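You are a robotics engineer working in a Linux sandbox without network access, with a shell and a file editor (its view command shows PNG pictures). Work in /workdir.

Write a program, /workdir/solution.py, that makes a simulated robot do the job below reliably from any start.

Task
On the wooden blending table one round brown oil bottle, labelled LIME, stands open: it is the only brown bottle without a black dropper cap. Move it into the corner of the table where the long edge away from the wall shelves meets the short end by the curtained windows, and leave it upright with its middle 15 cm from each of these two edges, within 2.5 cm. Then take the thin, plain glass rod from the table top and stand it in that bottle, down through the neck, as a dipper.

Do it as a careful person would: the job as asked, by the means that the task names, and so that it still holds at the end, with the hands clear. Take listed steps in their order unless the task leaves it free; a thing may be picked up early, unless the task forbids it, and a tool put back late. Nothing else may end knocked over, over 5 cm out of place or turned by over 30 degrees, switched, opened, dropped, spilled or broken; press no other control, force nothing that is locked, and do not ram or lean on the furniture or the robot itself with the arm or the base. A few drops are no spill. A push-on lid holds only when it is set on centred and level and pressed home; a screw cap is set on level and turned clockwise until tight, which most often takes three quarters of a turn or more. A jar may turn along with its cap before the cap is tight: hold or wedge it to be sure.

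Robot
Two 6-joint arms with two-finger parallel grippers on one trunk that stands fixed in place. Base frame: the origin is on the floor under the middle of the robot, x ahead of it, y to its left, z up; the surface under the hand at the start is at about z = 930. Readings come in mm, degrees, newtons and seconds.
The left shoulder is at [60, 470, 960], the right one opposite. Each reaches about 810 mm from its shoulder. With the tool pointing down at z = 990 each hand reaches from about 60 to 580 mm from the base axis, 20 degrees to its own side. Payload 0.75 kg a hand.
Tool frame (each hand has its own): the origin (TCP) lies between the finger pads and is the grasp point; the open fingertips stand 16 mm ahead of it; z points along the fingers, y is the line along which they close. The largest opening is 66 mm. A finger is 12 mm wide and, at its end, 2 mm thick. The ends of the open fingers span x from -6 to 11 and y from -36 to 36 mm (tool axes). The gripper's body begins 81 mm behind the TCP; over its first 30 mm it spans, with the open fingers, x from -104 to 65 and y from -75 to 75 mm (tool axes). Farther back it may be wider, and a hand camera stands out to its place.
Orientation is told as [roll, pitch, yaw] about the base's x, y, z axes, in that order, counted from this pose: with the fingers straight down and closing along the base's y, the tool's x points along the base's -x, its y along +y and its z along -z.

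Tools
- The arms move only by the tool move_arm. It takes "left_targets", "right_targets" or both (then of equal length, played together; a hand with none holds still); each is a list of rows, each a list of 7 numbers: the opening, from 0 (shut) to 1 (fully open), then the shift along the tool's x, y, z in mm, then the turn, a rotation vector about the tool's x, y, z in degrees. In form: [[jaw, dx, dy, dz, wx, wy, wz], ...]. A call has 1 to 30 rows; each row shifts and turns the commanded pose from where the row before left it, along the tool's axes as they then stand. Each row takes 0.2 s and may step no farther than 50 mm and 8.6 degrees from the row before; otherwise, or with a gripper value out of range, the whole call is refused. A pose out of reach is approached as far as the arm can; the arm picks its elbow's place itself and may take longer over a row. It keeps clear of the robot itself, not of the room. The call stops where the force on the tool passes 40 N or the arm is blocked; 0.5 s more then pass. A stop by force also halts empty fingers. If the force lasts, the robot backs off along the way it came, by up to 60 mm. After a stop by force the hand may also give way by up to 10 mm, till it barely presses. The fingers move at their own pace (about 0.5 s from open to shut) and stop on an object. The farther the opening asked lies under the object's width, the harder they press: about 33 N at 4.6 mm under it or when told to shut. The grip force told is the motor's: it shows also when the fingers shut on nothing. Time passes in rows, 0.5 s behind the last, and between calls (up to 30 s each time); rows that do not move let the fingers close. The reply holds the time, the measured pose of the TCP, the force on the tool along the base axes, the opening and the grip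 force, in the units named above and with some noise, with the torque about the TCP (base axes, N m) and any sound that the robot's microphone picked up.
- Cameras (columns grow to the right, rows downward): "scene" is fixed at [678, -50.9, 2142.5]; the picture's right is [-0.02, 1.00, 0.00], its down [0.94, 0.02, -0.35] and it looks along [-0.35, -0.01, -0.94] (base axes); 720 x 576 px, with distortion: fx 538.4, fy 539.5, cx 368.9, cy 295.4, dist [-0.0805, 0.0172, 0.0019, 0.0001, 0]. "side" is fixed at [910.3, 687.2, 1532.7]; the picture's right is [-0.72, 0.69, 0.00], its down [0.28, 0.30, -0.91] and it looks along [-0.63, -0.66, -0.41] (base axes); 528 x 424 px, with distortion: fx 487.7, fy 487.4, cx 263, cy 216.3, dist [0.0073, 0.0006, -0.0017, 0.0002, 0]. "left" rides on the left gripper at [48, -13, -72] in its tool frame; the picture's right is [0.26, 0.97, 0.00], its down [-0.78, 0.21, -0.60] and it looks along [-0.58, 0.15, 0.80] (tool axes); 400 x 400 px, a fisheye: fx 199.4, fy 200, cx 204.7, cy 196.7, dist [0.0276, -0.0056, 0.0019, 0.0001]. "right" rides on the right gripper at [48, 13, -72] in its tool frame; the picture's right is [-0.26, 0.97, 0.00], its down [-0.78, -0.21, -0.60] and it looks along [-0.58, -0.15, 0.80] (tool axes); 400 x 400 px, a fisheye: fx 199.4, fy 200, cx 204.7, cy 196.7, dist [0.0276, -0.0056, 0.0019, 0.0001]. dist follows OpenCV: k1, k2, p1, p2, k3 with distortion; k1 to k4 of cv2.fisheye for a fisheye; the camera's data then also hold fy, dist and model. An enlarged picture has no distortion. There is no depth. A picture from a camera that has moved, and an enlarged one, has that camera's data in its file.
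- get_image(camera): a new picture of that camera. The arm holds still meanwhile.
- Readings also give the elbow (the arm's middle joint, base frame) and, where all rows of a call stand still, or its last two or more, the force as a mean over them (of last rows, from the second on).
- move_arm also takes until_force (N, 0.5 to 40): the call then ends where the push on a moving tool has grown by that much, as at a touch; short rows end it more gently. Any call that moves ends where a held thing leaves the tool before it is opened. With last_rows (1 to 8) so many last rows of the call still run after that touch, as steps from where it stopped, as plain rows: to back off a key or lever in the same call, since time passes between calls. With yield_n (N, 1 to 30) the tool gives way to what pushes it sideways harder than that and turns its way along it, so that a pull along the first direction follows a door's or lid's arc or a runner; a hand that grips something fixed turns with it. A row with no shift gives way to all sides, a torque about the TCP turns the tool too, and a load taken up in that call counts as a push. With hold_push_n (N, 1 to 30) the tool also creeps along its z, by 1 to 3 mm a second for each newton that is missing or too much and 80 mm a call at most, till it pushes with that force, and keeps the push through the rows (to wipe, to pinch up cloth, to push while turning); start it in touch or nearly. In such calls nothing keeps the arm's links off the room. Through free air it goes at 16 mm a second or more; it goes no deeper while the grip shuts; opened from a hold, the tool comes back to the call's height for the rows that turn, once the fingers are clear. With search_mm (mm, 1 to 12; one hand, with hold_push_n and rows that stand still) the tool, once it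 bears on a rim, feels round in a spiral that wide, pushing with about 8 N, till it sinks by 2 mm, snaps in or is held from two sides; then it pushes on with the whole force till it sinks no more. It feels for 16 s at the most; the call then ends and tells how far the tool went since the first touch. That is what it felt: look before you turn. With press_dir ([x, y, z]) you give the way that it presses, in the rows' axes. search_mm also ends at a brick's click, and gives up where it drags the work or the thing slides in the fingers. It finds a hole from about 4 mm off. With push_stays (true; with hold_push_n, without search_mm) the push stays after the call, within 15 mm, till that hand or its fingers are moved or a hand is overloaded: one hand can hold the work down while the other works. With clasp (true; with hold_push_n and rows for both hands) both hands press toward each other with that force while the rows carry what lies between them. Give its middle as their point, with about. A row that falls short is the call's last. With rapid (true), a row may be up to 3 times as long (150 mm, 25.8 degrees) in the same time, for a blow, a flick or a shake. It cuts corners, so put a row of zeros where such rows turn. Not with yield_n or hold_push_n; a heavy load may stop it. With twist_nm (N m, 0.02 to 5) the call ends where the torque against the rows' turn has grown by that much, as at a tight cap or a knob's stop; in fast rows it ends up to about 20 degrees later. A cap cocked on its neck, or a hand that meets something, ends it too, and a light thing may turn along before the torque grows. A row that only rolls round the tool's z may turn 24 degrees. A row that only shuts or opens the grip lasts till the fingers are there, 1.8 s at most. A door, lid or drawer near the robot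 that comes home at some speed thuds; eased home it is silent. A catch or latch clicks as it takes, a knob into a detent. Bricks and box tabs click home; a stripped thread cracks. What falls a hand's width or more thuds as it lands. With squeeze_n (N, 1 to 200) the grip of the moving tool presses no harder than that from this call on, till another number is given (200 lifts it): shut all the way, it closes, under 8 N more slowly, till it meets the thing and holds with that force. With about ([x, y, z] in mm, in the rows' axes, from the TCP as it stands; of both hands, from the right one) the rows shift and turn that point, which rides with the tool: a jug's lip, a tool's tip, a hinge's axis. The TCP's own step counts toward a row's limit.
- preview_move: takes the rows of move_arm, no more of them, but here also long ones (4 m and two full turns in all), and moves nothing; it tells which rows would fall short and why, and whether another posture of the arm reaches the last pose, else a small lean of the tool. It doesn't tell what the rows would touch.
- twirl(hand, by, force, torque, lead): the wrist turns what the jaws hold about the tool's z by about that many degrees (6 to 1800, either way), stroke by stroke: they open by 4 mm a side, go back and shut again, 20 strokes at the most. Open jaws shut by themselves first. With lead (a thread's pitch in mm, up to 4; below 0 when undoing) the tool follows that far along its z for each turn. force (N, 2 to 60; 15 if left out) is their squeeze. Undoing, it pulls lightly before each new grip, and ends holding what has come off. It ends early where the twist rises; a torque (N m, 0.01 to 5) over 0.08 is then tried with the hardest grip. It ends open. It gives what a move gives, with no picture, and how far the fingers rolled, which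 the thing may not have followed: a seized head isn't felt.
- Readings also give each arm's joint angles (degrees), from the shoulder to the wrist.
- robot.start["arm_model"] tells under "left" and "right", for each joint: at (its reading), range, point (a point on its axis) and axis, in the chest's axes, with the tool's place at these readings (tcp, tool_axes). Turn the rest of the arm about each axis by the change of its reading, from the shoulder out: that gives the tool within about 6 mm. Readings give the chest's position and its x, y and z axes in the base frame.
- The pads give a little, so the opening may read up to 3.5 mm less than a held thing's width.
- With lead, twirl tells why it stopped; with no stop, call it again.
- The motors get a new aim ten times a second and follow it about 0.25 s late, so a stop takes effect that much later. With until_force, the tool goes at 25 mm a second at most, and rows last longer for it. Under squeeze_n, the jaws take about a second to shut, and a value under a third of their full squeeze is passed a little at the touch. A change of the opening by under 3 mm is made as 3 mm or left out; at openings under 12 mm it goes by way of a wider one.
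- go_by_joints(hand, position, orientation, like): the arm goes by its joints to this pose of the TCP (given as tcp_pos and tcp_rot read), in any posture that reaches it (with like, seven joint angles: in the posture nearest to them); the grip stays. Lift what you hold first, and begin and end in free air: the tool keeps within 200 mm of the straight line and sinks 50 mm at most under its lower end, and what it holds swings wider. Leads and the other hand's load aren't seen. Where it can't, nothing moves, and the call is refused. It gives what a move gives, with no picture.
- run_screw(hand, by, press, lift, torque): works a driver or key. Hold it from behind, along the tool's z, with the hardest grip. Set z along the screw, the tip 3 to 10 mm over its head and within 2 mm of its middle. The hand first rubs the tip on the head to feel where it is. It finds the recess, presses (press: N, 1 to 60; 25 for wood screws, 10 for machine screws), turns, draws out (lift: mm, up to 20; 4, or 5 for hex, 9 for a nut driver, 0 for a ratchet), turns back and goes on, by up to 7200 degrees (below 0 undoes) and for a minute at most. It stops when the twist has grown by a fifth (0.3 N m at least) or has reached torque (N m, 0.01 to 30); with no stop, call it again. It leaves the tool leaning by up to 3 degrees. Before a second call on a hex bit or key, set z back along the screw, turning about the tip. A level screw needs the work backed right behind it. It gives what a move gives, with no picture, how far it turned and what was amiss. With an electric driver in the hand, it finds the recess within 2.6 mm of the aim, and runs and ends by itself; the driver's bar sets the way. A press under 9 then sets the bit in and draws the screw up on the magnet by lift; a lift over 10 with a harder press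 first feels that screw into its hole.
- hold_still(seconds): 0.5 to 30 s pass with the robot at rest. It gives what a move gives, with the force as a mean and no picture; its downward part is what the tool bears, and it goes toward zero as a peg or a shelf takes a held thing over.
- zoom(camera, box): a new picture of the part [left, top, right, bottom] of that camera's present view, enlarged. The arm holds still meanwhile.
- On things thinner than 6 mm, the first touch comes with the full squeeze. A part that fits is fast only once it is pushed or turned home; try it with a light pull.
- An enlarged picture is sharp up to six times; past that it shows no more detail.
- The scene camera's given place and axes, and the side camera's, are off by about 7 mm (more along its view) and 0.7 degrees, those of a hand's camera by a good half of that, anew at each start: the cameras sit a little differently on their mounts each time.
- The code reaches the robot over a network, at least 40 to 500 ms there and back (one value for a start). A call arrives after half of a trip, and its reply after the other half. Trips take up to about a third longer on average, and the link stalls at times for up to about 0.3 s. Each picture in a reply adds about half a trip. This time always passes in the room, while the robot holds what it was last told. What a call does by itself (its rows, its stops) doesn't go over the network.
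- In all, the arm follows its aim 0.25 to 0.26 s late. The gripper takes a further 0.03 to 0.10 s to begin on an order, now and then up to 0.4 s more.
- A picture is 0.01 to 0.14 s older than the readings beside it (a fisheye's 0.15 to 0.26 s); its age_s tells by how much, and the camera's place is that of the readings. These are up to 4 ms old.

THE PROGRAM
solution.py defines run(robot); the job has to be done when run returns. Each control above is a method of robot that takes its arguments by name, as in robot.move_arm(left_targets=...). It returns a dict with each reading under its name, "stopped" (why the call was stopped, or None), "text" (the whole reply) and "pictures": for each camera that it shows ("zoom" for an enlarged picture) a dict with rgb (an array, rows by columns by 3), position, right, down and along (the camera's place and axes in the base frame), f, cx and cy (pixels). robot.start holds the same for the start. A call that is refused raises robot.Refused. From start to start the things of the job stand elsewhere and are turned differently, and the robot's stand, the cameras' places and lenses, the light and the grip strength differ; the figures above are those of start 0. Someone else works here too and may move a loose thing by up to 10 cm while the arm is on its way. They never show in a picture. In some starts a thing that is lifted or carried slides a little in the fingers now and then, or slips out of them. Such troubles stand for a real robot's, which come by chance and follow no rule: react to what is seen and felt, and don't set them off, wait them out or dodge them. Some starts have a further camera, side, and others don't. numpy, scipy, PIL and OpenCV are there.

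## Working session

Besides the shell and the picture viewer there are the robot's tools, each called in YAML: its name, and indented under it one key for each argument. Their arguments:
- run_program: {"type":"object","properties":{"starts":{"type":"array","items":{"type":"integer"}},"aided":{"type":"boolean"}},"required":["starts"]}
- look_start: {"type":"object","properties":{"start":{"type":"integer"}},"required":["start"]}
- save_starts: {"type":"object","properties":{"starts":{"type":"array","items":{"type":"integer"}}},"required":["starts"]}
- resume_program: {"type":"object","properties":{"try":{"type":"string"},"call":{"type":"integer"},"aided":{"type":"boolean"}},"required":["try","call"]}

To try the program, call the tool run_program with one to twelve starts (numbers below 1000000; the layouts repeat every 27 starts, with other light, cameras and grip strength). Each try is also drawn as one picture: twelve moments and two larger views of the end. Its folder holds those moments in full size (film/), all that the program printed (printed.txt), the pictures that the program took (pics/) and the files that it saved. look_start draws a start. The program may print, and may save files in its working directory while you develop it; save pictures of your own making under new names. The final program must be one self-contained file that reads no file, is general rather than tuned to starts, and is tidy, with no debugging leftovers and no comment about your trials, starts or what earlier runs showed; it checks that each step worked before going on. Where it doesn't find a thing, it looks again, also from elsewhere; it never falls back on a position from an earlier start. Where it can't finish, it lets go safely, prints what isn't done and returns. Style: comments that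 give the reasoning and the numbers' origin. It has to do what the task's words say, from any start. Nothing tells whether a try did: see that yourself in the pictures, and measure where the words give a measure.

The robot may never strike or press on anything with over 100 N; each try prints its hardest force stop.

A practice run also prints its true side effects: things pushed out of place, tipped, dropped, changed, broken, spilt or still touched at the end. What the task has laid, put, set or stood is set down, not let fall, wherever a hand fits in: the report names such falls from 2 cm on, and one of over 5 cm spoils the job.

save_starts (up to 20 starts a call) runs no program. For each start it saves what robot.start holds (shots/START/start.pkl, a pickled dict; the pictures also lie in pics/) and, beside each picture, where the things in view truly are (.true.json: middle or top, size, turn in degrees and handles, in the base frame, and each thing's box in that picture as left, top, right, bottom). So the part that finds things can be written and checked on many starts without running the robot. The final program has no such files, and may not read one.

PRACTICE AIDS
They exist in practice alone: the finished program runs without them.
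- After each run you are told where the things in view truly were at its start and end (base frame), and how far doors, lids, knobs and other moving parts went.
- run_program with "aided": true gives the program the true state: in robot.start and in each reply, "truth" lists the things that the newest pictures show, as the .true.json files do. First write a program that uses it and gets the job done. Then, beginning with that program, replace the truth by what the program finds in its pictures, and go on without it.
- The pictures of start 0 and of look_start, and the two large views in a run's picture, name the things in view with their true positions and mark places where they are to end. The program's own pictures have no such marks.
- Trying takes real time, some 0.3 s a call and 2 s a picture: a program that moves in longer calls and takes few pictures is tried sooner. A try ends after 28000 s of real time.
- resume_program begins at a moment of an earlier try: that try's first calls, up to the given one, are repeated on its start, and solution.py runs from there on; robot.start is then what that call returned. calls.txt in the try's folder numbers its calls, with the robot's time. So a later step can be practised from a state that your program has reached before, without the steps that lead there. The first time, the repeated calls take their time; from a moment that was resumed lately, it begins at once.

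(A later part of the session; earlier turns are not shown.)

View /workdir/runs/006_start0/film.png

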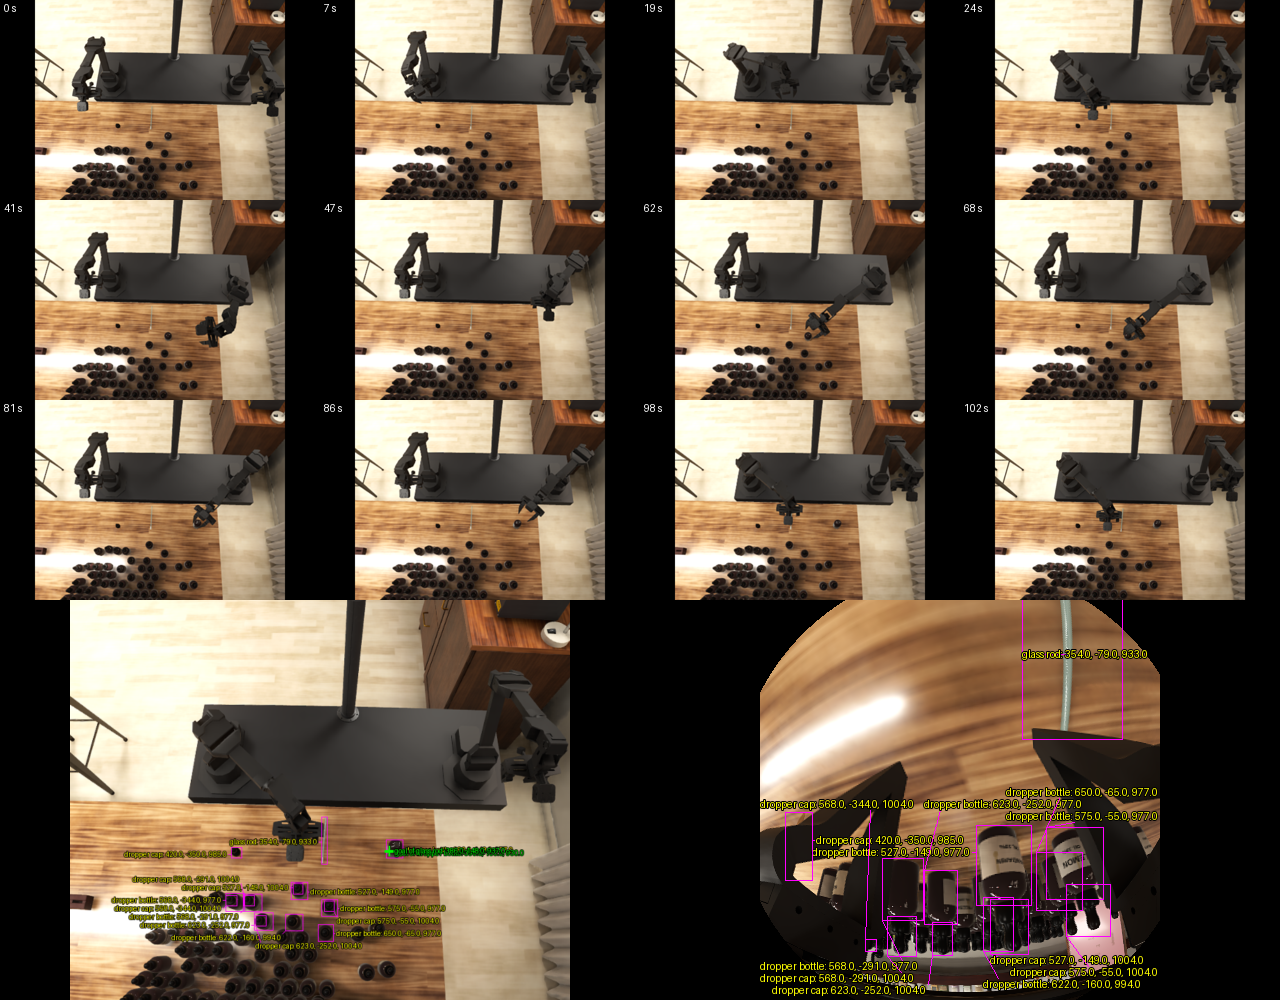

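```bash
cd /workdir && wc -l dev/*.py && cat dev/p1.py
```

```text
   29 dev/cam.py
   24 dev/dbg.py
   21 dev/e1.py
   17 dev/e2.py
    8 dev/getv.py
   42 dev/lib0.py
   14 dev/load.py
  524 dev/p1.py
  171 dev/p2.py
  473 dev/p3.py
   22 dev/prep.py
   78 dev/reg.py
    9 dev/t1.py
   18 dev/t2.py
   34 dev/t3.py
   26 dev/t4.py
   17 dev/t5.py
   16 dev/t6.py
   36 dev/t7.py
   11 dev/t8.py
   14 dev/t9.py
 1604 total
"""Move the open oil bottle into the table's corner and stand the glass rod in it.

The arms' readings are off by degrees and the bottle's neck leaves 4 mm of play,
so no reading is trusted alone. The table's wood grain is the common reference:
each picture is matched to a map of the grain, which tells where its camera, and
with it the hand, truly is. The rod is then steered by its picture against the
neck's, seen from two sides.

Lengths are in mm and angles in degrees. A pose is a pair (position, tool axes).
"""
import cv2
import numpy as np
from scipy.ndimage import map_coordinates
from scipy.spatial.transform import Rotation

TABLE_Z = 930.0         # given with the task
INSET = 150.0           # the bottle's middle from both edges, as asked

# The bottle's outline (height, radius), measured in enlarged pictures.
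PROFILE = np.array([[0, 23], [62, 23], [68, 22], [72, 20], [76, 16.4], [80, 9.5], [93, 9.5]])
MOUTH = 93.0            # height of its rim
FLOOR = 7.0             # height of its floor inside
CAPPED = 132.0          # the tallest neighbours: bottles with dropper caps, 129 high
ROD_LENGTH = 160.0
ROD_RADIUS = 3.0

UP = np.array([0.0, 0.0, 1.0])
DOWN = np.diag([-1.0, 1.0, -1.0])       # tool axes at orientation [0, 0, 0]

# A grid on the table over all that the arms can reach.
CELL = 2.0
GRID = np.stack(np.meshgrid(np.arange(150, 830, CELL), np.arange(-650, 590, CELL), [TABLE_Z],
                            indexing="ij"), -1)[:, :, 0]


# ---------------------------------------------------------------- geometry

def norm(v):
    return np.linalg.norm(v, axis=-1)


def unit(v):
    return v / norm(v)[..., None]


def turned(rotvec):
    return Rotation.from_rotvec(rotvec, degrees=True).as_matrix()


def rotvec(matrix):
    return Rotation.from_matrix(matrix).as_rotvec(degrees=True)


def heading(yaw):
    return np.array([np.cos(np.radians(yaw)), np.sin(np.radians(yaw)), 0.0])


def bearing(v):
    return np.degrees(np.arctan2(v[1], v[0]))


def aim(yaw, tilt):
    """Tool axes with the fingers raised by tilt from straight down, toward yaw."""
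    return turned([0, 0, yaw]) @ turned([0, -tilt, 0]) @ DOWN


def lattice(*axes):
    return np.stack(np.meshgrid(*axes, indexing="ij"), -1).reshape(-1, len(axes))


def span(reach, step):
    return np.arange(-reach, reach + step / 2, step)


def peak(score):
    return np.unravel_index(np.argmax(score), score.shape)


def blur(image, sigma):
    return cv2.GaussianBlur(image, (0, 0), sigma)


def ramp(value, low, high):
    return np.clip((value - low) / (high - low), 0, 1)


def ring(inner, outer):
    """A kernel that takes the mean over a ring of grid cells."""
    k = span(np.ceil(outer / CELL), 1) * CELL
    radius = np.hypot(*np.meshgrid(k, k))
    kernel = ((radius >= inner) & (radius <= outer)).astype(np.float32)
    return kernel / kernel.sum()


# ---------------------------------------------------------------- pictures

class View:
    """A picture, its camera, and three measures of what each pixel looks like."""

    def __init__(self, picture):
        self.pos = np.array(picture["position"], float)
        axes = np.array([picture["right"], picture["down"], picture["along"]]).T
        self.rot = Rotation.from_matrix(axes).as_matrix()
        self.focal = np.array([picture["f"], picture.get("fy", picture["f"])])
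        self.centre = np.array([picture["cx"], picture["cy"]])
        self.dist = picture.get("dist")
        self.fisheye = picture.get("model") == "fisheye"
        self.hand = None
        self.rgb = np.asarray(picture["rgb"], np.float32)
        r, g, b = cv2.split(blur(self.rgb, 0.6) + 4)
        # The table is orange, or white where it mirrors a lamp; the bottles'
        # own white glints are too small to pass the opening.
        # Set against its brightest neighbour, a pixel half on a bottle counts half.
        self.wood = (ramp(r, 55, 95) * ramp(r / b, 1.25, 1.55) * ramp(g / b, 1.02, 1.12)
                     * ramp(r / cv2.dilate(r, np.ones((5, 5))), 0.45, 0.85))
        white = ramp(np.minimum(g, b), 120, 180) * (g > 0.8 * r)
        self.table = np.maximum(self.wood, cv2.morphologyEx(white, cv2.MORPH_OPEN, np.ones((7, 7))))
        # The rod is the one thing here that is at least as green as it is red.
        self.glass = (ramp(g / r, 0.75, 1.05) * ramp(g, 35, 80)
                      * (1 - 0.7 * ramp(np.minimum(g, b), 225, 250)))

    def project(self, points):
        """The pixels of points, and whether they are in plain view."""
        local = (points - self.pos) @ self.rot
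        x, y, z = np.moveaxis(local, -1, 0)
        if self.fisheye:
            radius = np.hypot(x, y) + 1e-9
            angle = np.arctan2(radius, z)
            gain = angle * np.polyval([*self.dist[::-1], 1], angle ** 2) / radius
            x, y = x * gain, y * gain
            seen = angle < np.radians(60)       # the image circle
        else:
            x, y = x / np.maximum(z, 1), y / np.maximum(z, 1)
            square = x * x + y * y
            seen = (z > 1) & (square < 3)
            if self.dist is not None:
                k1, k2, p1, p2, k3 = self.dist
                gain = np.polyval([k3, k2, k1, 1], square)
                x, y = (x * gain + 2 * p1 * x * y + p2 * (square + 2 * x * x),
                        y * gain + 2 * p2 * x * y + p1 * (square + 2 * y * y))
        pixels = np.stack([x, y], -1) * self.focal + self.centre
        seen &= ((pixels > 0) & (pixels < np.array(self.rgb.shape[1::-1]) - 1)).all(-1)
        if self.hand is not None:
            # A hand's own fingers hide what lies beside their gap.
            place, axes, opening = self.hand
            ray = local @ axes.T
            at_tips = place + ray * ((TIP_Z - place[2]) / np.maximum(ray[..., 2:], 1e-3))
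            seen &= (at_tips[..., 0] > 13) | (abs(at_tips[..., 1]) < opening / 2 - 2)
        return pixels, seen

    def sample(self, image, points):
        """The image's values at points (0 where unseen), and where they are seen."""
        pixels, seen = self.project(points)
        return map_coordinates(image, [pixels[..., 1], pixels[..., 0]], order=1) * seen, seen

    def is_sharp_at(self, points):
        """Whether a pixel there is under 3 mm wide, half the rod's width."""
        return norm(points - self.pos) < 3 * self.focal[0]


class GrainMap:
    """The table's wood grain on GRID, as the scene camera places it."""

    PATCH = (12, 18)    # half sizes in cells; longer along the grain, which tells less that way

    def __init__(self):
        self.total = np.zeros(GRID.shape[:2], np.float32)
        self.weight = np.zeros(GRID.shape[:2], np.float32)

    @staticmethod
    def grain(view):
        """The grain's streaks, freed of light and shade, and how finely they are seen."""
        pixels, seen = view.project(GRID)
        a, b = np.gradient(pixels, axis=(0, 1))
        fineness = abs(a[..., 0] * b[..., 1] - a[..., 1] * b[..., 0]) / (np.hypot(norm(a), norm(b)) + 1e-9)
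        sigma = 0.4 * np.median(fineness[seen]) if seen.any() else 0
        colour = cv2.remap(blur(view.rgb, max(sigma, 0.3)), pixels.astype(np.float32), None, cv2.INTER_LINEAR)
        r, g, b = cv2.split(colour + 4)
        wood = seen & (r > 60) & (r > 1.08 * g) & (r > 1.3 * b) & (fineness > 0.22)
        wood = cv2.erode(wood.astype(np.float32), np.ones((5, 5)))

        def mean(image, width):
            return blur(image * wood, width) / (blur(wood, width) + 1e-4)

        streaks = mean(np.log(g), 0.8) - mean(np.log(g), 5)
        streaks /= np.sqrt(mean(streaks ** 2, 10) + 0.02 ** 2)
        return np.clip(streaks, -2.5, 2.5) * wood, wood * np.minimum(fineness, 1).astype(np.float32)

    def add(self, view):
        streaks, weight = self.grain(view)
        self.total += streaks * weight ** 2
        self.weight += weight ** 2

    def match_patches(self, view, reach):
        """Yield, for each patch of the view: its correlation with the map over shifts
        of up to reach cells, the best shift, how a turn and a shift of the camera
        move the patch, and how firmly its texture fixes each direction."""
        streaks, weight = self.grain(view)
        known = np.pad(self.total / (self.weight + 1e-4), reach)
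        slopes = np.stack(np.gradient(streaks), -1)
        hx, hy = self.PATCH
        for i in range(hx, GRID.shape[0] - hx, hx):
            for j in range(hy, GRID.shape[1] - hy, hy):
                patch = np.s_[i - hx:i + hx + 1, j - hy:j + hy + 1]
                if (weight[patch] > 0).mean() < 0.6 or (self.weight[patch] > 0).mean() < 0.4:
                    continue
                window = known[i - hx:i + hx + 1 + 2 * reach, j - hy:j + hy + 1 + 2 * reach]
                fit = cv2.matchTemplate(window, streaks[patch], cv2.TM_CCORR_NORMED)
                a, b = peak(fit)
                shift = np.array([a, b], float) - reach
                if 0 < a < 2 * reach and 0 < b < 2 * reach:
                    q = fit[a - 1:a + 2, b - 1:b + 2]
                    mixed = (q[0, 0] + q[2, 2] - q[0, 2] - q[2, 0]) / 4
                    bend = [[q[0, 1] + q[2, 1] - 2 * q[1, 1] - 1e-4, mixed],
                            [mixed, q[1, 0] + q[1, 2] - 2 * q[1, 1] - 1e-4]]
                    slope = [(q[2, 1] - q[0, 1]) / 2, (q[1, 2] - q[1, 0]) / 2]
                    shift -= np.clip(np.linalg.lstsq(bend, slope)[0], -1, 1)
                ray = GRID[i, j] - view.pos
                motion = np.c_[np.eye(2), -ray[:2] / ray[2]] @ np.c_[np.cross(np.eye(3), ray).T, np.eye(3)]
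                g = slopes[patch].reshape(-1, 2)
                firmness = np.linalg.cholesky(g.T @ g / (g ** 2).sum() + 0.02 * np.eye(2)).T
                yield fit, shift * CELL, motion, firmness * weight[patch].mean()

    def locate(self, view, doubt_deg, doubt_mm):
        """Move the view's camera to where its grain lies on the map's. True if it does."""
        doubt = np.r_[[np.radians(doubt_deg)] * 3, [doubt_mm] * 3]
        random = np.random.default_rng(0)
        moved = np.zeros(6)     # like the steps below, in units of the doubt
        # 32 cells cover a 6 degree error at half a metre; the later rounds polish.
        for reach in (32, 8, 4):
            found = list(self.match_patches(view, reach))
            count = len(found)
            if count < 8:
                return False
            fits, shifts, motions, firmness = map(np.array, zip(*found))
            motions = motions * doubt
            trust = np.maximum(fits.max((1, 2)), 0.01) ** 2
            left, right = firmness @ motions, np.einsum("nij,nj->ni", firmness, shifts)

            def solve(weights):
                return np.linalg.solve(np.einsum("n,nia,nib->ab", weights, left, left) + np.eye(6),
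                                       np.einsum("n,nia,ni->a", weights, left, right) - moved)

            def agreement(step):
                at = np.rint(motions @ step / CELL).astype(int) + reach
                inside = ((at >= 0) & (at <= 2 * reach)).all(1)
                return np.maximum(fits[np.arange(count), *(at * inside[:, None]).T], 0) * inside

            step = np.zeros(6)
            if reach > 8:
                # Many patches match a wrong streak at first: let triples of them vote.
                votes = [solve(np.bincount(random.choice(count, 3, p=trust ** 2 / (trust ** 2).sum()),
                                           minlength=count)) for _ in range(300)]
                step = max(votes, key=lambda s: (agreement(s) ** 2).sum() - 0.02 * s @ s)
            for _ in range(8):
                miss = norm(left @ step - right) / (1.5 if reach > 4 else 0.7)
                step = solve(4 * trust / (1 + miss ** 2) ** 2)
            moved += step
            view.rot = turned(np.degrees(step[:3] * doubt[:3])) @ view.rot
            view.pos = view.pos + step[3:] * doubt[3:]
        # Right matches correlate at about 0.85, chance ones at under 0.4.
        return (agreement(step) > 0.6).sum() >= max(8, 0.4 * count)


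# ---------------------------------------------------------------- finding things

TIP_Z = 16.0            # the fingertips' place along the tool's z, given
TIP_X = (-1.7, 7.6)     # their ends' span along its x, as the hand cameras show it


def camera_place(views, nominal, axes):
    """Where a hand's camera truly sits in the tool frame, from how it sees the open
    fingertips. Over several pictures the table shows all round them."""
    points, normals = [], []
    for side in (-1, 1):
        front, back = ([x, 33 * side, TIP_Z] for x in TIP_X)
        edges = [(front, back, [0, -side, 0]),
                 (front, [-5.5, 33 * side, -4], [-1, 0, 0]),
                 ([TIP_X[1], 35 * side, TIP_Z], [12.1, 42.3 * side, -4], [1, 0, 0])]
        for start, end, normal in edges:
            points += list(np.linspace(start, end, 11)[1:-1])
            normals += [normal] * 9
    light = np.mean([ramp(2 * v.rgb[..., 0] - v.rgb[..., 2], 70, 200) for v in views], 0)
    probe = View.__new__(View)
    probe.__dict__.update(vars(views[0]), pos=np.zeros(3), rot=axes, hand=None)
    place = nominal
    for reach, step, gap in ((14, 2, 2.0), (2, 0.4, 0.8)):
        places = place + lattice(*[span(reach, step)] * 3)
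        contrast = sum(sign * probe.sample(light, points + sign * gap * np.array(normals) - places[:, None])[0]
                       for sign in (1, -1)).mean(1)
        place = places[np.argmax(contrast)]
    return place if contrast.max() > 0.3 else None


def find_edge(views, share, start, yaw, swing, depths, stretch):
    """A straight edge of the table as (a point, the yaw of its inward normal), or None.
    It is sought at these depths from start along that normal, and followed over the
    stretch to the normal's left. share tells how much each cell looks like wood."""
    def lines(start, yaw, depths):
        return start + depths[:, None, None] * heading(yaw) + stretch[:, None] * heading(yaw + 90)

    def wood_step(yaw):
        return sum(sign * at_cells(share, lines(start, yaw, depths + sign * gap)).mean(1)
                   for sign in (1, -1) for gap in (2, 5, 8)) / 3

    def colour_step(yaw):
        total = 0
        for view in views:
            points = lines(start, yaw, span(10, 0.5))
            red, seen = view.sample(view.rgb[..., 0], points)
            colour = np.stack([red, view.sample(view.rgb[..., 2], points)[0]], -1)
            clear = seen.all(0) & view.is_sharp_at(points[0])
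            total += norm(np.einsum("dsc,s->dc", colour[4:] - colour[:-4], clear))
        return total

    yaws = yaw + span(swing, 0.25)
    steps = np.array([wood_step(a) for a in yaws])
    if steps.max() < 0.2:
        return None
    i, j = peak(steps)
    start, yaws = start + depths[j] * heading(yaws[i]), yaws[i] + span(1.5, 0.1)
    # The wood's colour bleeds over the edge, so the sharpest step nearby settles it.
    i, j = peak(np.array([colour_step(a) for a in yaws]))
    return start + span(9, 0.5)[j] * heading(yaws[i]), yaws[i]


def find_corner(views):
    """The table's corner, and the inward normals of its near edge and its left end. The
    robot stands at the long edge away from the shelves, with the curtains on its left."""
    wood, seen = np.sum([v.sample(v.wood, GRID) for v in views], 0)
    share = (wood / np.maximum(seen, 1)).astype(np.float32)
    near = find_edge(views, share, TABLE_Z * UP, 0, 12, np.arange(170.0, 480), np.arange(-350, 160, 4))
    if near is None:
        return None
    end = find_edge(views, share, near[0], near[1] - 90, 1, np.arange(-570.0, -50), np.arange(10, 280, 4))
    if end is None:
        return None
    normals = np.array([heading(near[1]), heading(end[1]), UP])
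    return np.linalg.solve(normals, [near[0] @ normals[0], end[0] @ normals[1], TABLE_Z]), normals[:2]


def at_cells(image, points):
    cells = (points[..., :2] - GRID[0, 0, :2]) / CELL
    return map_coordinates(image, np.moveaxis(cells, -1, 0), order=1, mode="nearest")


def see_through(views, height):
    """For each view, where it sees the table through a level at that height: nothing
    can stand there. Also where it could tell at all."""
    level = GRID + height * UP
    free, seen = np.swapaxes([np.multiply(v.sample(v.table, level), v.is_sharp_at(level)) for v in views], 0, 1)
    return free.astype(np.float32), seen


def outline(view, foot, lowest):
    """Points just in and outside the bottle's outline above a height, as the view sees
    it, from its foot; with weights that fall to both sides of the edge."""
    middle = foot + MOUTH / 2 * UP
    side = unit(np.cross(middle - view.pos, UP))
    rise = unit(np.cross(side, middle - view.pos))
    rays = middle - view.pos + lattice(span(42, 1.4), span(70, 1.4)) @ [side, rise]
    heights = np.arange(0, MOUTH + 0.5, 1.0)
    crossings = view.pos - foot + rays[:, None] * ((foot[2] + heights - view.pos[2]) / rays[:, 2:])[..., None]
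    gaps = norm(crossings[..., :2]) - np.interp(heights, *PROFILE.T)
    nearest = gaps.argmin(1)
    gap, points = (a[np.arange(len(rays)), nearest] for a in (gaps, crossings))
    keep = (abs(gap) < 4) & (points[:, 2] >= lowest)
    return points[keep], gap[keep] * np.exp(-gap[keep] ** 2 / 8)


def fit_bottle(views, foot, reach, lowest=0.0):
    """The place near foot where the open bottle's outline fits the views best, and
    the contrast across that outline in each of them (1: table all round)."""
    for shifts in (span(reach, 2), span(2, 0.4)):
        feet = foot + lattice(shifts, shifts, [0])
        contrasts = []
        for view in views:
            points, weights = outline(view, foot, lowest)
            table, seen = view.sample(view.table, feet[:, None] + points)
            sides = [(table * w).sum(1) / ((seen * w).sum(1) + 0.05 * w.sum() + 1e-9)
                     for w in (np.maximum(weights, 0), np.maximum(-weights, 0))]
            contrasts.append(sides[0] - sides[1])
        best = np.argmax(np.sum(contrasts, 0))
        foot = feet[best]
    return foot, np.array(contrasts)[:, best]


def bottle_candidates(views, on_table):
    """Places where something with a bottle's body and neck stands, with nothing on
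    the neck, best first, each with a score up to 1. The levels follow PROFILE; at 104
    a dropper cap has its collar, at 116 its bulb."""
    body, neck, collar, bulb = (1 - see_through(views, h)[0].max(0) for h in (62, 85, 104, 116))

    def mean(level, inner, outer):
        return cv2.filter2D(level, -1, ring(inner, outer))

    capped = cv2.dilate(mean(np.maximum(collar, bulb), 0, 4), (ring(0, 16) > 0).astype(np.uint8))
    score = (mean(body, 12, 17) * mean(neck, 0, 4) * (1 - mean(body, 27, 33)) * (1 - mean(neck, 15, 21))
             * (1 - capped) * on_table)
    found = []
    for _ in range(3):
        cell = peak(score)
        found.append((score[cell], GRID[cell]))
        score = score * (norm(GRID - GRID[cell]) > 35)
    return found


def obstacle_distance(views, on_table, bottle):
    """Each cell's distance to the things that stand on the table, but the open bottle.
    At a height of 66 every bottle still has its full width, and a loose dropper its collar."""
    free, seen = see_through(views, 66)
    taken = (free.max(0) < 0.5) & (seen.sum(0) >= 2) & on_table & (norm(GRID - bottle) > 28)
    taken = cv2.morphologyEx(taken.astype(np.uint8), cv2.MORPH_OPEN, (ring(0, 6) > 0).astype(np.uint8))
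    # Blur eats about 3 mm into every outline.
    return cv2.distanceTransform(1 - taken, cv2.DIST_L2, cv2.DIST_MASK_PRECISE) * CELL - 3


def fit_lying_rod(views, middle, yaw, reach, swing):
    """Refine a lying rod's middle and direction; the direction returned points to its
    white end, the handle. Also the rod's contrast against the wood, up to 1."""
    def strips(middle, yaw, along, across, image):
        points = (middle + lattice(along, across) @ [heading(yaw), heading(yaw + 90)])
        values, seen = np.sum([np.multiply(v.sample(image(v), points), v.is_sharp_at(points)) for v in views], 0)
        return (a.reshape(len(along), -1).astype(np.float32) for a in (values / np.maximum(seen, 1), seen > 0))

    def ridge(yaw):
        glass, seen = strips(middle, yaw, along, across, lambda v: v.glass)
        glass = cv2.blur(glass, (9, 1))
        # Flanks 7 mm to either side: clear of the rod, also in a slanting view.
        return glass - np.maximum(np.roll(glass, 14, 1), np.roll(glass, -14, 1)), seen

    along, across = span(ROD_LENGTH / 2 + reach + 10, 1), span(reach + 10, 0.5)
    best = (-1, None, None)
    for trial in yaw + span(swing, 0.5):
        contrast, seen = ridge(trial)
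        contrast[:, :20] = contrast[:, -20:] = 0
        # A cell counts for the rod from a contrast of 0.15 on, else against it.
        score = cv2.blur((np.minimum(contrast, 0.5) - 0.15 + 0.2 * contrast) * seen, (1, int(ROD_LENGTH) + 1),
                         borderType=cv2.BORDER_CONSTANT)
        i, j = peak(score)
        if score[i, j] > best[0]:
            best = score[i, j], middle + along[i] * heading(trial) + across[j] * heading(trial + 90), trial
    score, middle, yaw = best
    green, _ = strips(middle, yaw, np.r_[-76:-63, 64:77], span(1, 1), lambda v: v.rgb @ np.float32([-1, 2, -1]))
    return middle, yaw if green[13:].mean() < green[:13].mean() else yaw + 180, score


def find_lying_rod(views, on_table):
    """Search the whole table for a thin greenish line, then refine it."""
    level = GRID + ROD_RADIUS * UP
    glass, seen = np.sum([np.multiply(v.sample(v.glass, level), v.is_sharp_at(level)) for v in views], 0)
    glass = (glass / np.maximum(seen, 1)).astype(np.float32)
    line = lattice(*[span(40, 1) * CELL] * 2)
    best = (-1, None, None)
    for yaw in range(0, 180, 3):
        along, across = (line @ heading(a)[:2] for a in (yaw, yaw + 90))
        kernel = ((abs(along) < 75) * ramp(abs(across), 3, 1)).reshape(81, 81).astype(np.float32)
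        mean = cv2.filter2D(glass, -1, kernel / kernel.sum())
        flanks = [np.roll(mean, np.rint(side * 4 * heading(yaw + 90)[:2]).astype(int), (0, 1)) for side in (1, -1)]
        score = (mean - np.maximum(*flanks)) * on_table
        if score.max() > best[0]:
            best = score.max(), level[peak(score)], yaw
    return fit_lying_rod(views, best[1], best[2], reach=25, swing=3)


def sight_rod(view, tip, axis, reach, mouth):
    """Find a rod that hangs near (tip, axis) over the bottle's mouth. Returns two points
    on it and its lower end, each right but for its depth in this view; or None."""
    side = unit(np.cross(tip - view.pos, UP))
    rise = unit(axis - np.cross(UP, side) * (axis @ np.cross(UP, side)) * 0)
    hidden = max(0.0, (mouth[2] + 4 - tip[2]) / rise[2])        # the part inside the bottle
    along = np.arange(hidden - (0 if hidden else reach), min(hidden + 75, GRIP_AT - 12), 0.5)
    across = span(reach + 18, 0.25)
    glass, seen = (a.reshape(len(along), -1).astype(np.float32)
                   for a in view.sample(view.glass, tip + lattice(along, across) @ [rise, side]))
    glass = cv2.blur(glass, (13, 3))
    ridge = (glass - np.maximum(np.roll(glass, 22, 1), np.roll(glass, -22, 1))) * seen
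    rows = np.arange(len(along))
    sure = along > (hidden or min(reach, 12))
    pivot = along[sure].mean()

    def profile(lines):
        columns = (lines[:, :1] + lines[:, 1:] * (along - pivot) - across[0]) / 0.25
        return map_coordinates(ridge, [rows + 0 * columns, columns], order=1)

    lines = lattice(span(reach, 0.5), span(0.01 * reach + 0.04, 0.01))
    line = lines[np.argmax(profile(lines)[:, sure].mean(1))]
    lines = line + lattice(span(0.6, 0.1), span(0.015, 0.003))
    line = lines[np.argmax(profile(lines)[:, sure].mean(1))]
    contrast = profile(line[None])[0]
    level = np.median(contrast[sure])
    if level < 0.12:
        return None

    def point(distance):
        return tip + distance * rise + (line[0] + line[1] * (distance - pivot)) * side

    # The end is where the ridge, summed from above, stops gaining on half its level.
    gain = np.cumsum((np.minimum(contrast, level) - level / 2)[::-1])[::-1]
    end = np.argmax(gain)
    clear_end = not hidden and 6 < end and contrast[end - 6:end].mean() < level / 2 < contrast[end:end + 16].mean()
    return point(along[sure][0]), point(along[-1]), point(along[end]) if clear_end else None, level


def triangulate_rod(sights, tip, axis, doubt):
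    """The rod's tip and axis that fit all sights (camera place, what sight_rod gave), and
    the covariance of the rod's level place at the mouth. The guess holds within doubt."""
    # Unknowns: the tip's shift, and the change of the axis along x and y.
    rows = list(np.diag(1 / np.r_[[doubt] * 3, [0.01 * doubt] * 2]))
    misses = [0.0] * 5
    for camera, (low, high, end, _) in sights:
        normal = unit(np.cross(low - camera, high - camera))
        for point in (low, high):
            distance = (point - tip) @ axis
            rows.append(np.r_[normal, distance * normal[:2]] / 0.5)     # a line is good to 0.5 mm
            misses.append((camera - tip - distance * axis) @ normal / 0.5)
        if end is not None:
            upward = np.cross(normal, unit(end - camera))
            rows.append(np.r_[upward, 0, 0] / 1.5)                      # its end to 1.5 mm
            misses.append((end - tip) @ upward / 1.5)
    rows, misses = np.array(rows), np.array(misses)
    change = np.linalg.lstsq(rows, misses)[0]
    worst = abs(rows @ change - misses)[5:].max(initial=0)
    return tip + change[:3], unit(axis + np.r_[change[3:], 0]), np.linalg.inv(rows.T @ rows), worst
```

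```bash
cd /workdir && cat dev/p2.py && cat dev/dbg.py && cat mk.sh
```

```text
# ---------------------------------------------------------------- the arms

class Trouble(Exception):
    """A step did not work; its message tells what was seen or felt."""


def note(*what):
    pass


def hand_points(opening):
    """Points on a hand's surface in the tool frame. The body's size is given; the fingers
    flare toward it, and the camera and the wrist are rounded up."""
    fingers = [[x, side * y, TIP_Z - back] for back in (0, 16, 32, 54, 76) for side in (-1, 1)
               for x in (-2 - 0.2 * back, 8 + 0.2 * back) for y in (opening / 2, opening / 2 + 3 + 0.4 * back)]
    body = lattice(np.linspace(-104, 65, 8), np.linspace(-75, 75, 7), [-81, -111])
    camera = lattice([35, 65], [-30, 0, 30], [-60])
    wrist = lattice([-45, 0, 45], [-45, 0, 45], [-150, -200, -240])
    return np.vstack([fingers, body, camera, wrist])


class Arm:
    """One arm. Its poses are true ones, in the grain map's frame; the readings' error, as
    the last look showed it, is taken off on the way to the robot."""

    FULL_OPENING = 66.0

    def __init__(self, robot, name):
        self.robot, self.name = robot, name
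        start = robot.start
        model = start["arm_model"][name]
        joints = np.array(model["point"])
        self.shoulder = joints[1] + start["chest position"]
        self.upper, self.fore = norm(joints[3] - joints[1]), norm(joints[5] - joints[3])
        self.wrist_to_tcp = norm(model["tcp"] - joints[5])
        self.shift, self.turn = np.zeros(3), np.eye(3)
        self.jaw = 1.0
        self.take(start)
        view = View(start["pictures"][name])
        self.camera_axes = self.reading[1].T @ view.rot
        self.camera_read = (view.pos - self.reading[0]) @ self.reading[1]
        self.camera_place = self.camera_read
        self.calibrated = False

    def take(self, reply):
        angles = reply[self.name + "_tcp_rot"]
        self.reading = (np.array(reply[self.name + "_tcp_pos"]),
                        Rotation.from_euler("xyz", angles, degrees=True).as_matrix() @ DOWN)
        self.width = reply[self.name + "_width"]
        self.force = np.array(reply[self.name + "_ft_force"])
        self.reply = reply

    @property
    def pose(self):
        return self.reading[0] + self.shift, self.turn @ self.reading[1]

    def radial(self, point):
        return bearing(point - self.shoulder)

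    def elbow_and_wrist(self, pose):
        wrist = pose[0] - self.shift - self.wrist_to_tcp * pose[1][:, 2]
        line = wrist - self.shoulder
        length = norm(line)
        along = (self.upper ** 2 - self.fore ** 2 + length ** 2) / (2 * length)
        upward = unit(UP - line * line[2] / length ** 2)
        return self.shoulder + along * line / length + np.sqrt(max(self.upper ** 2 - along ** 2, 0)) * upward, wrist

    def slack(self, pose):
        """How far the pose is inside the arm's range, in mm of stretch or degrees of a joint."""
        elbow, wrist = self.elbow_and_wrist(pose)
        line, forearm = wrist - self.shoulder, unit(wrist - elbow)
        straight = aim(bearing(line), np.degrees(np.arccos(-forearm[2])))
        local = straight.T @ pose[1]
        bend = np.degrees(np.arccos(np.clip(local[2, 2], -1, 1)))
        roll = np.degrees(np.arctan2(local[1, 0] - local[0, 1], local[0, 0] + local[1, 1]))
        # The wrist bends 126 degrees down and 105 up, and rolls 175; the 6 degrees by
        # which the readings may be off have to fit in as well.
        return min(self.upper + self.fore - 12 - norm(line), norm(line[:2]) - 90,
                   3 * ((119 if local[0, 2] > 0 else 98) - bend), 3 * (160 - abs(roll)))

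    def between(self, start, end, step=30.0, turn=7.0):
        """Poses along a straight line. The tool turns evenly relative to the arm's own
        plane, so the wrist never takes the long way round."""
        first, last = (turned([0, 0, -self.radial(p)]) @ axes for p, axes in (start, end))
        swing = rotvec(first.T @ last)
        angle = norm(swing) + abs(self.radial(end[0]) - self.radial(start[0]))
        count = int(max(1, np.ceil(norm(end[0] - start[0]) / step), np.ceil(angle / turn)))
        poses = []
        for part in np.arange(1, count + 1) / count:
            position = start[0] + part * (end[0] - start[0])
            poses.append((position, turned([0, 0, self.radial(position)]) @ first @ turned(part * swing)))
        return poses

    def path(self, poses, step=30.0, turn=7.0):
        return [poses[0]] + [p for a, b in zip(poses, poses[1:]) for p in self.between(a, b, step, turn)]

    def send(self, rows, **options):
        """Run the rows; returns why the robot stopped early, if it did."""
        for first in range(0, len(rows), 30):
            targets = [[float(value) for value in row] for row in rows[first:first + 30]]
            reply = self.robot.move_arm(**{self.name + "_targets": targets}, **options)
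            self.take(reply)
            if reply["stopped"]:
                return reply["stopped"]
        return None

    def try_move(self, *poses, step=30.0, **options):
        path = self.path([self.reading] + [(p - self.shift, self.turn.T @ axes) for p, axes in poses], step, 5.5)
        rows = [[self.jaw, *((b[0] - a[0]) @ a[1]), *rotvec(a[1].T @ b[1])] for a, b in zip(path, path[1:])]
        return self.send(rows, **options)

    def move(self, *poses, **options):
        stopped = self.try_move(*poses, **options)
        if stopped:
            raise Trouble(f"the {self.name} arm stopped: {stopped}")

    def settle(self, pose, tolerance=1.0, tries=4, **options):
        """Move there; friction leaves the tool some mm short, so add what the readings lack."""
        for _ in range(tries):
            self.move(pose, **options)
            note("  settle", self.name, np.round(self.pose[0] - pose[0], 1), np.round(rotvec(self.pose[1] @ pose[1].T), 1), self.force)
            if norm(self.pose[0] - pose[0]) < tolerance:
                break

    def set_opening(self, opening, rows=3, **options):
        jaws = np.linspace(self.jaw, opening / self.FULL_OPENING, rows + 1)[1:]
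        self.jaw = jaws[-1]
        self.send([[jaw, 0, 0, 0, 0, 0, 0] for jaw in jaws], **options)

    def look(self, grain):
        """Take a picture and learn from the grain where the hand truly is. None if it can't be told."""
        self.take(self.robot.hold_still(seconds=0.5))       # a fisheye's picture is up to 0.26 s old
        view = View(self.robot.get_image(camera=self.name)["pictures"][self.name])
        position, axes = self.pose
        view.pos, view.rot = position + axes @ self.camera_place, axes @ self.camera_axes
        view.hand = (self.camera_place, self.camera_axes, self.width)
        if not grain.locate(view, doubt_deg=4, doubt_mm=15):
            note("  look failed", self.name)
            return None
        self.learn(view)
        return view

    def learn(self, view):
        axes = view.rot @ self.camera_axes.T
        self.turn = axes @ self.reading[1].T
        self.shift = view.pos - axes @ self.camera_place - self.reading[0]
        note("  look", self.name, "at", np.round(self.pose[0]), "shift", np.round(self.shift, 1), "turn", np.round(rotvec(self.turn), 1))

    def calibrate(self, views):
        """Find the camera's true place from these views, the last of them taken where the hand is."""
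        place = camera_place(views, self.camera_read, self.camera_axes)
        note("  camera", self.name, None if place is None else np.round(place - self.camera_read, 1))
        if place is not None:
            self.camera_place, self.calibrated = place, True
            for view in views:
                view.hand = (place, *view.hand[1:])
            self.learn(views[-1])

    def viewpoint(self, target, yaw, slope, distance):
        """The pose from which the camera looks along yaw and down by slope at the target.
        The view is clearest 8 degrees off the tool's z, short of the fingertips."""
        axes = aim(yaw, 90 - slope - 8)
        sight = np.cos(np.radians(slope)) * heading(yaw) - np.sin(np.radians(slope)) * UP
        return target - distance * sight - axes @ self.camera_place, axes

    def volume(self, pose):
        """Points on the hand and along the forearm."""
        return np.vstack([pose[0] + hand_points(self.FULL_OPENING) @ pose[1].T,
                          np.linspace(*self.elbow_and_wrist(pose), 8) + self.shift])


import pickle, time, traceback
_log=open('log.txt','w'); _dumps=[]; _t=[0]
np.set_printoptions(suppress=True,precision=2,linewidth=200,legacy='1.25')
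def note(*what): print(f'{_t[0]:6.1f}',*what,file=_log,flush=True)
def dump(camera,view,*rest): _dumps.append((camera,dict(vars(view),rgb=view.rgb.astype(np.uint8),wood=None,table=None,glass=None),rest))
class _Spy:
    def __init__(s,r): s._r=r; s.start=r.start; s.Refused=r.Refused
    def __getattr__(s,k):
        f=getattr(s._r,k)
        def g(**kw):
            r=f(**kw); _t[0]=r.get('t',_t[0])
            if r.get('stopped'): note('   !! stopped',r['stopped'])
            for key in r:
                if 'sound' in key or 'hear' in key: note('   !!',key,r[key])
            return r
        return g
_run=run
def run(robot):
    t=time.time()
    try: _run(_Spy(robot))
    except Exception: note(traceback.format_exc()); print('CRASH',traceback.format_exc()[-200:])
    note('real',round(time.time()-t)); pickle.dump(_dumps,open('dumps.pkl','wb'))
cat dev/p1.py dev/p2.py dev/p3.py dev/dbg.py > solution.py; python3 -m py_compile solution.py
```

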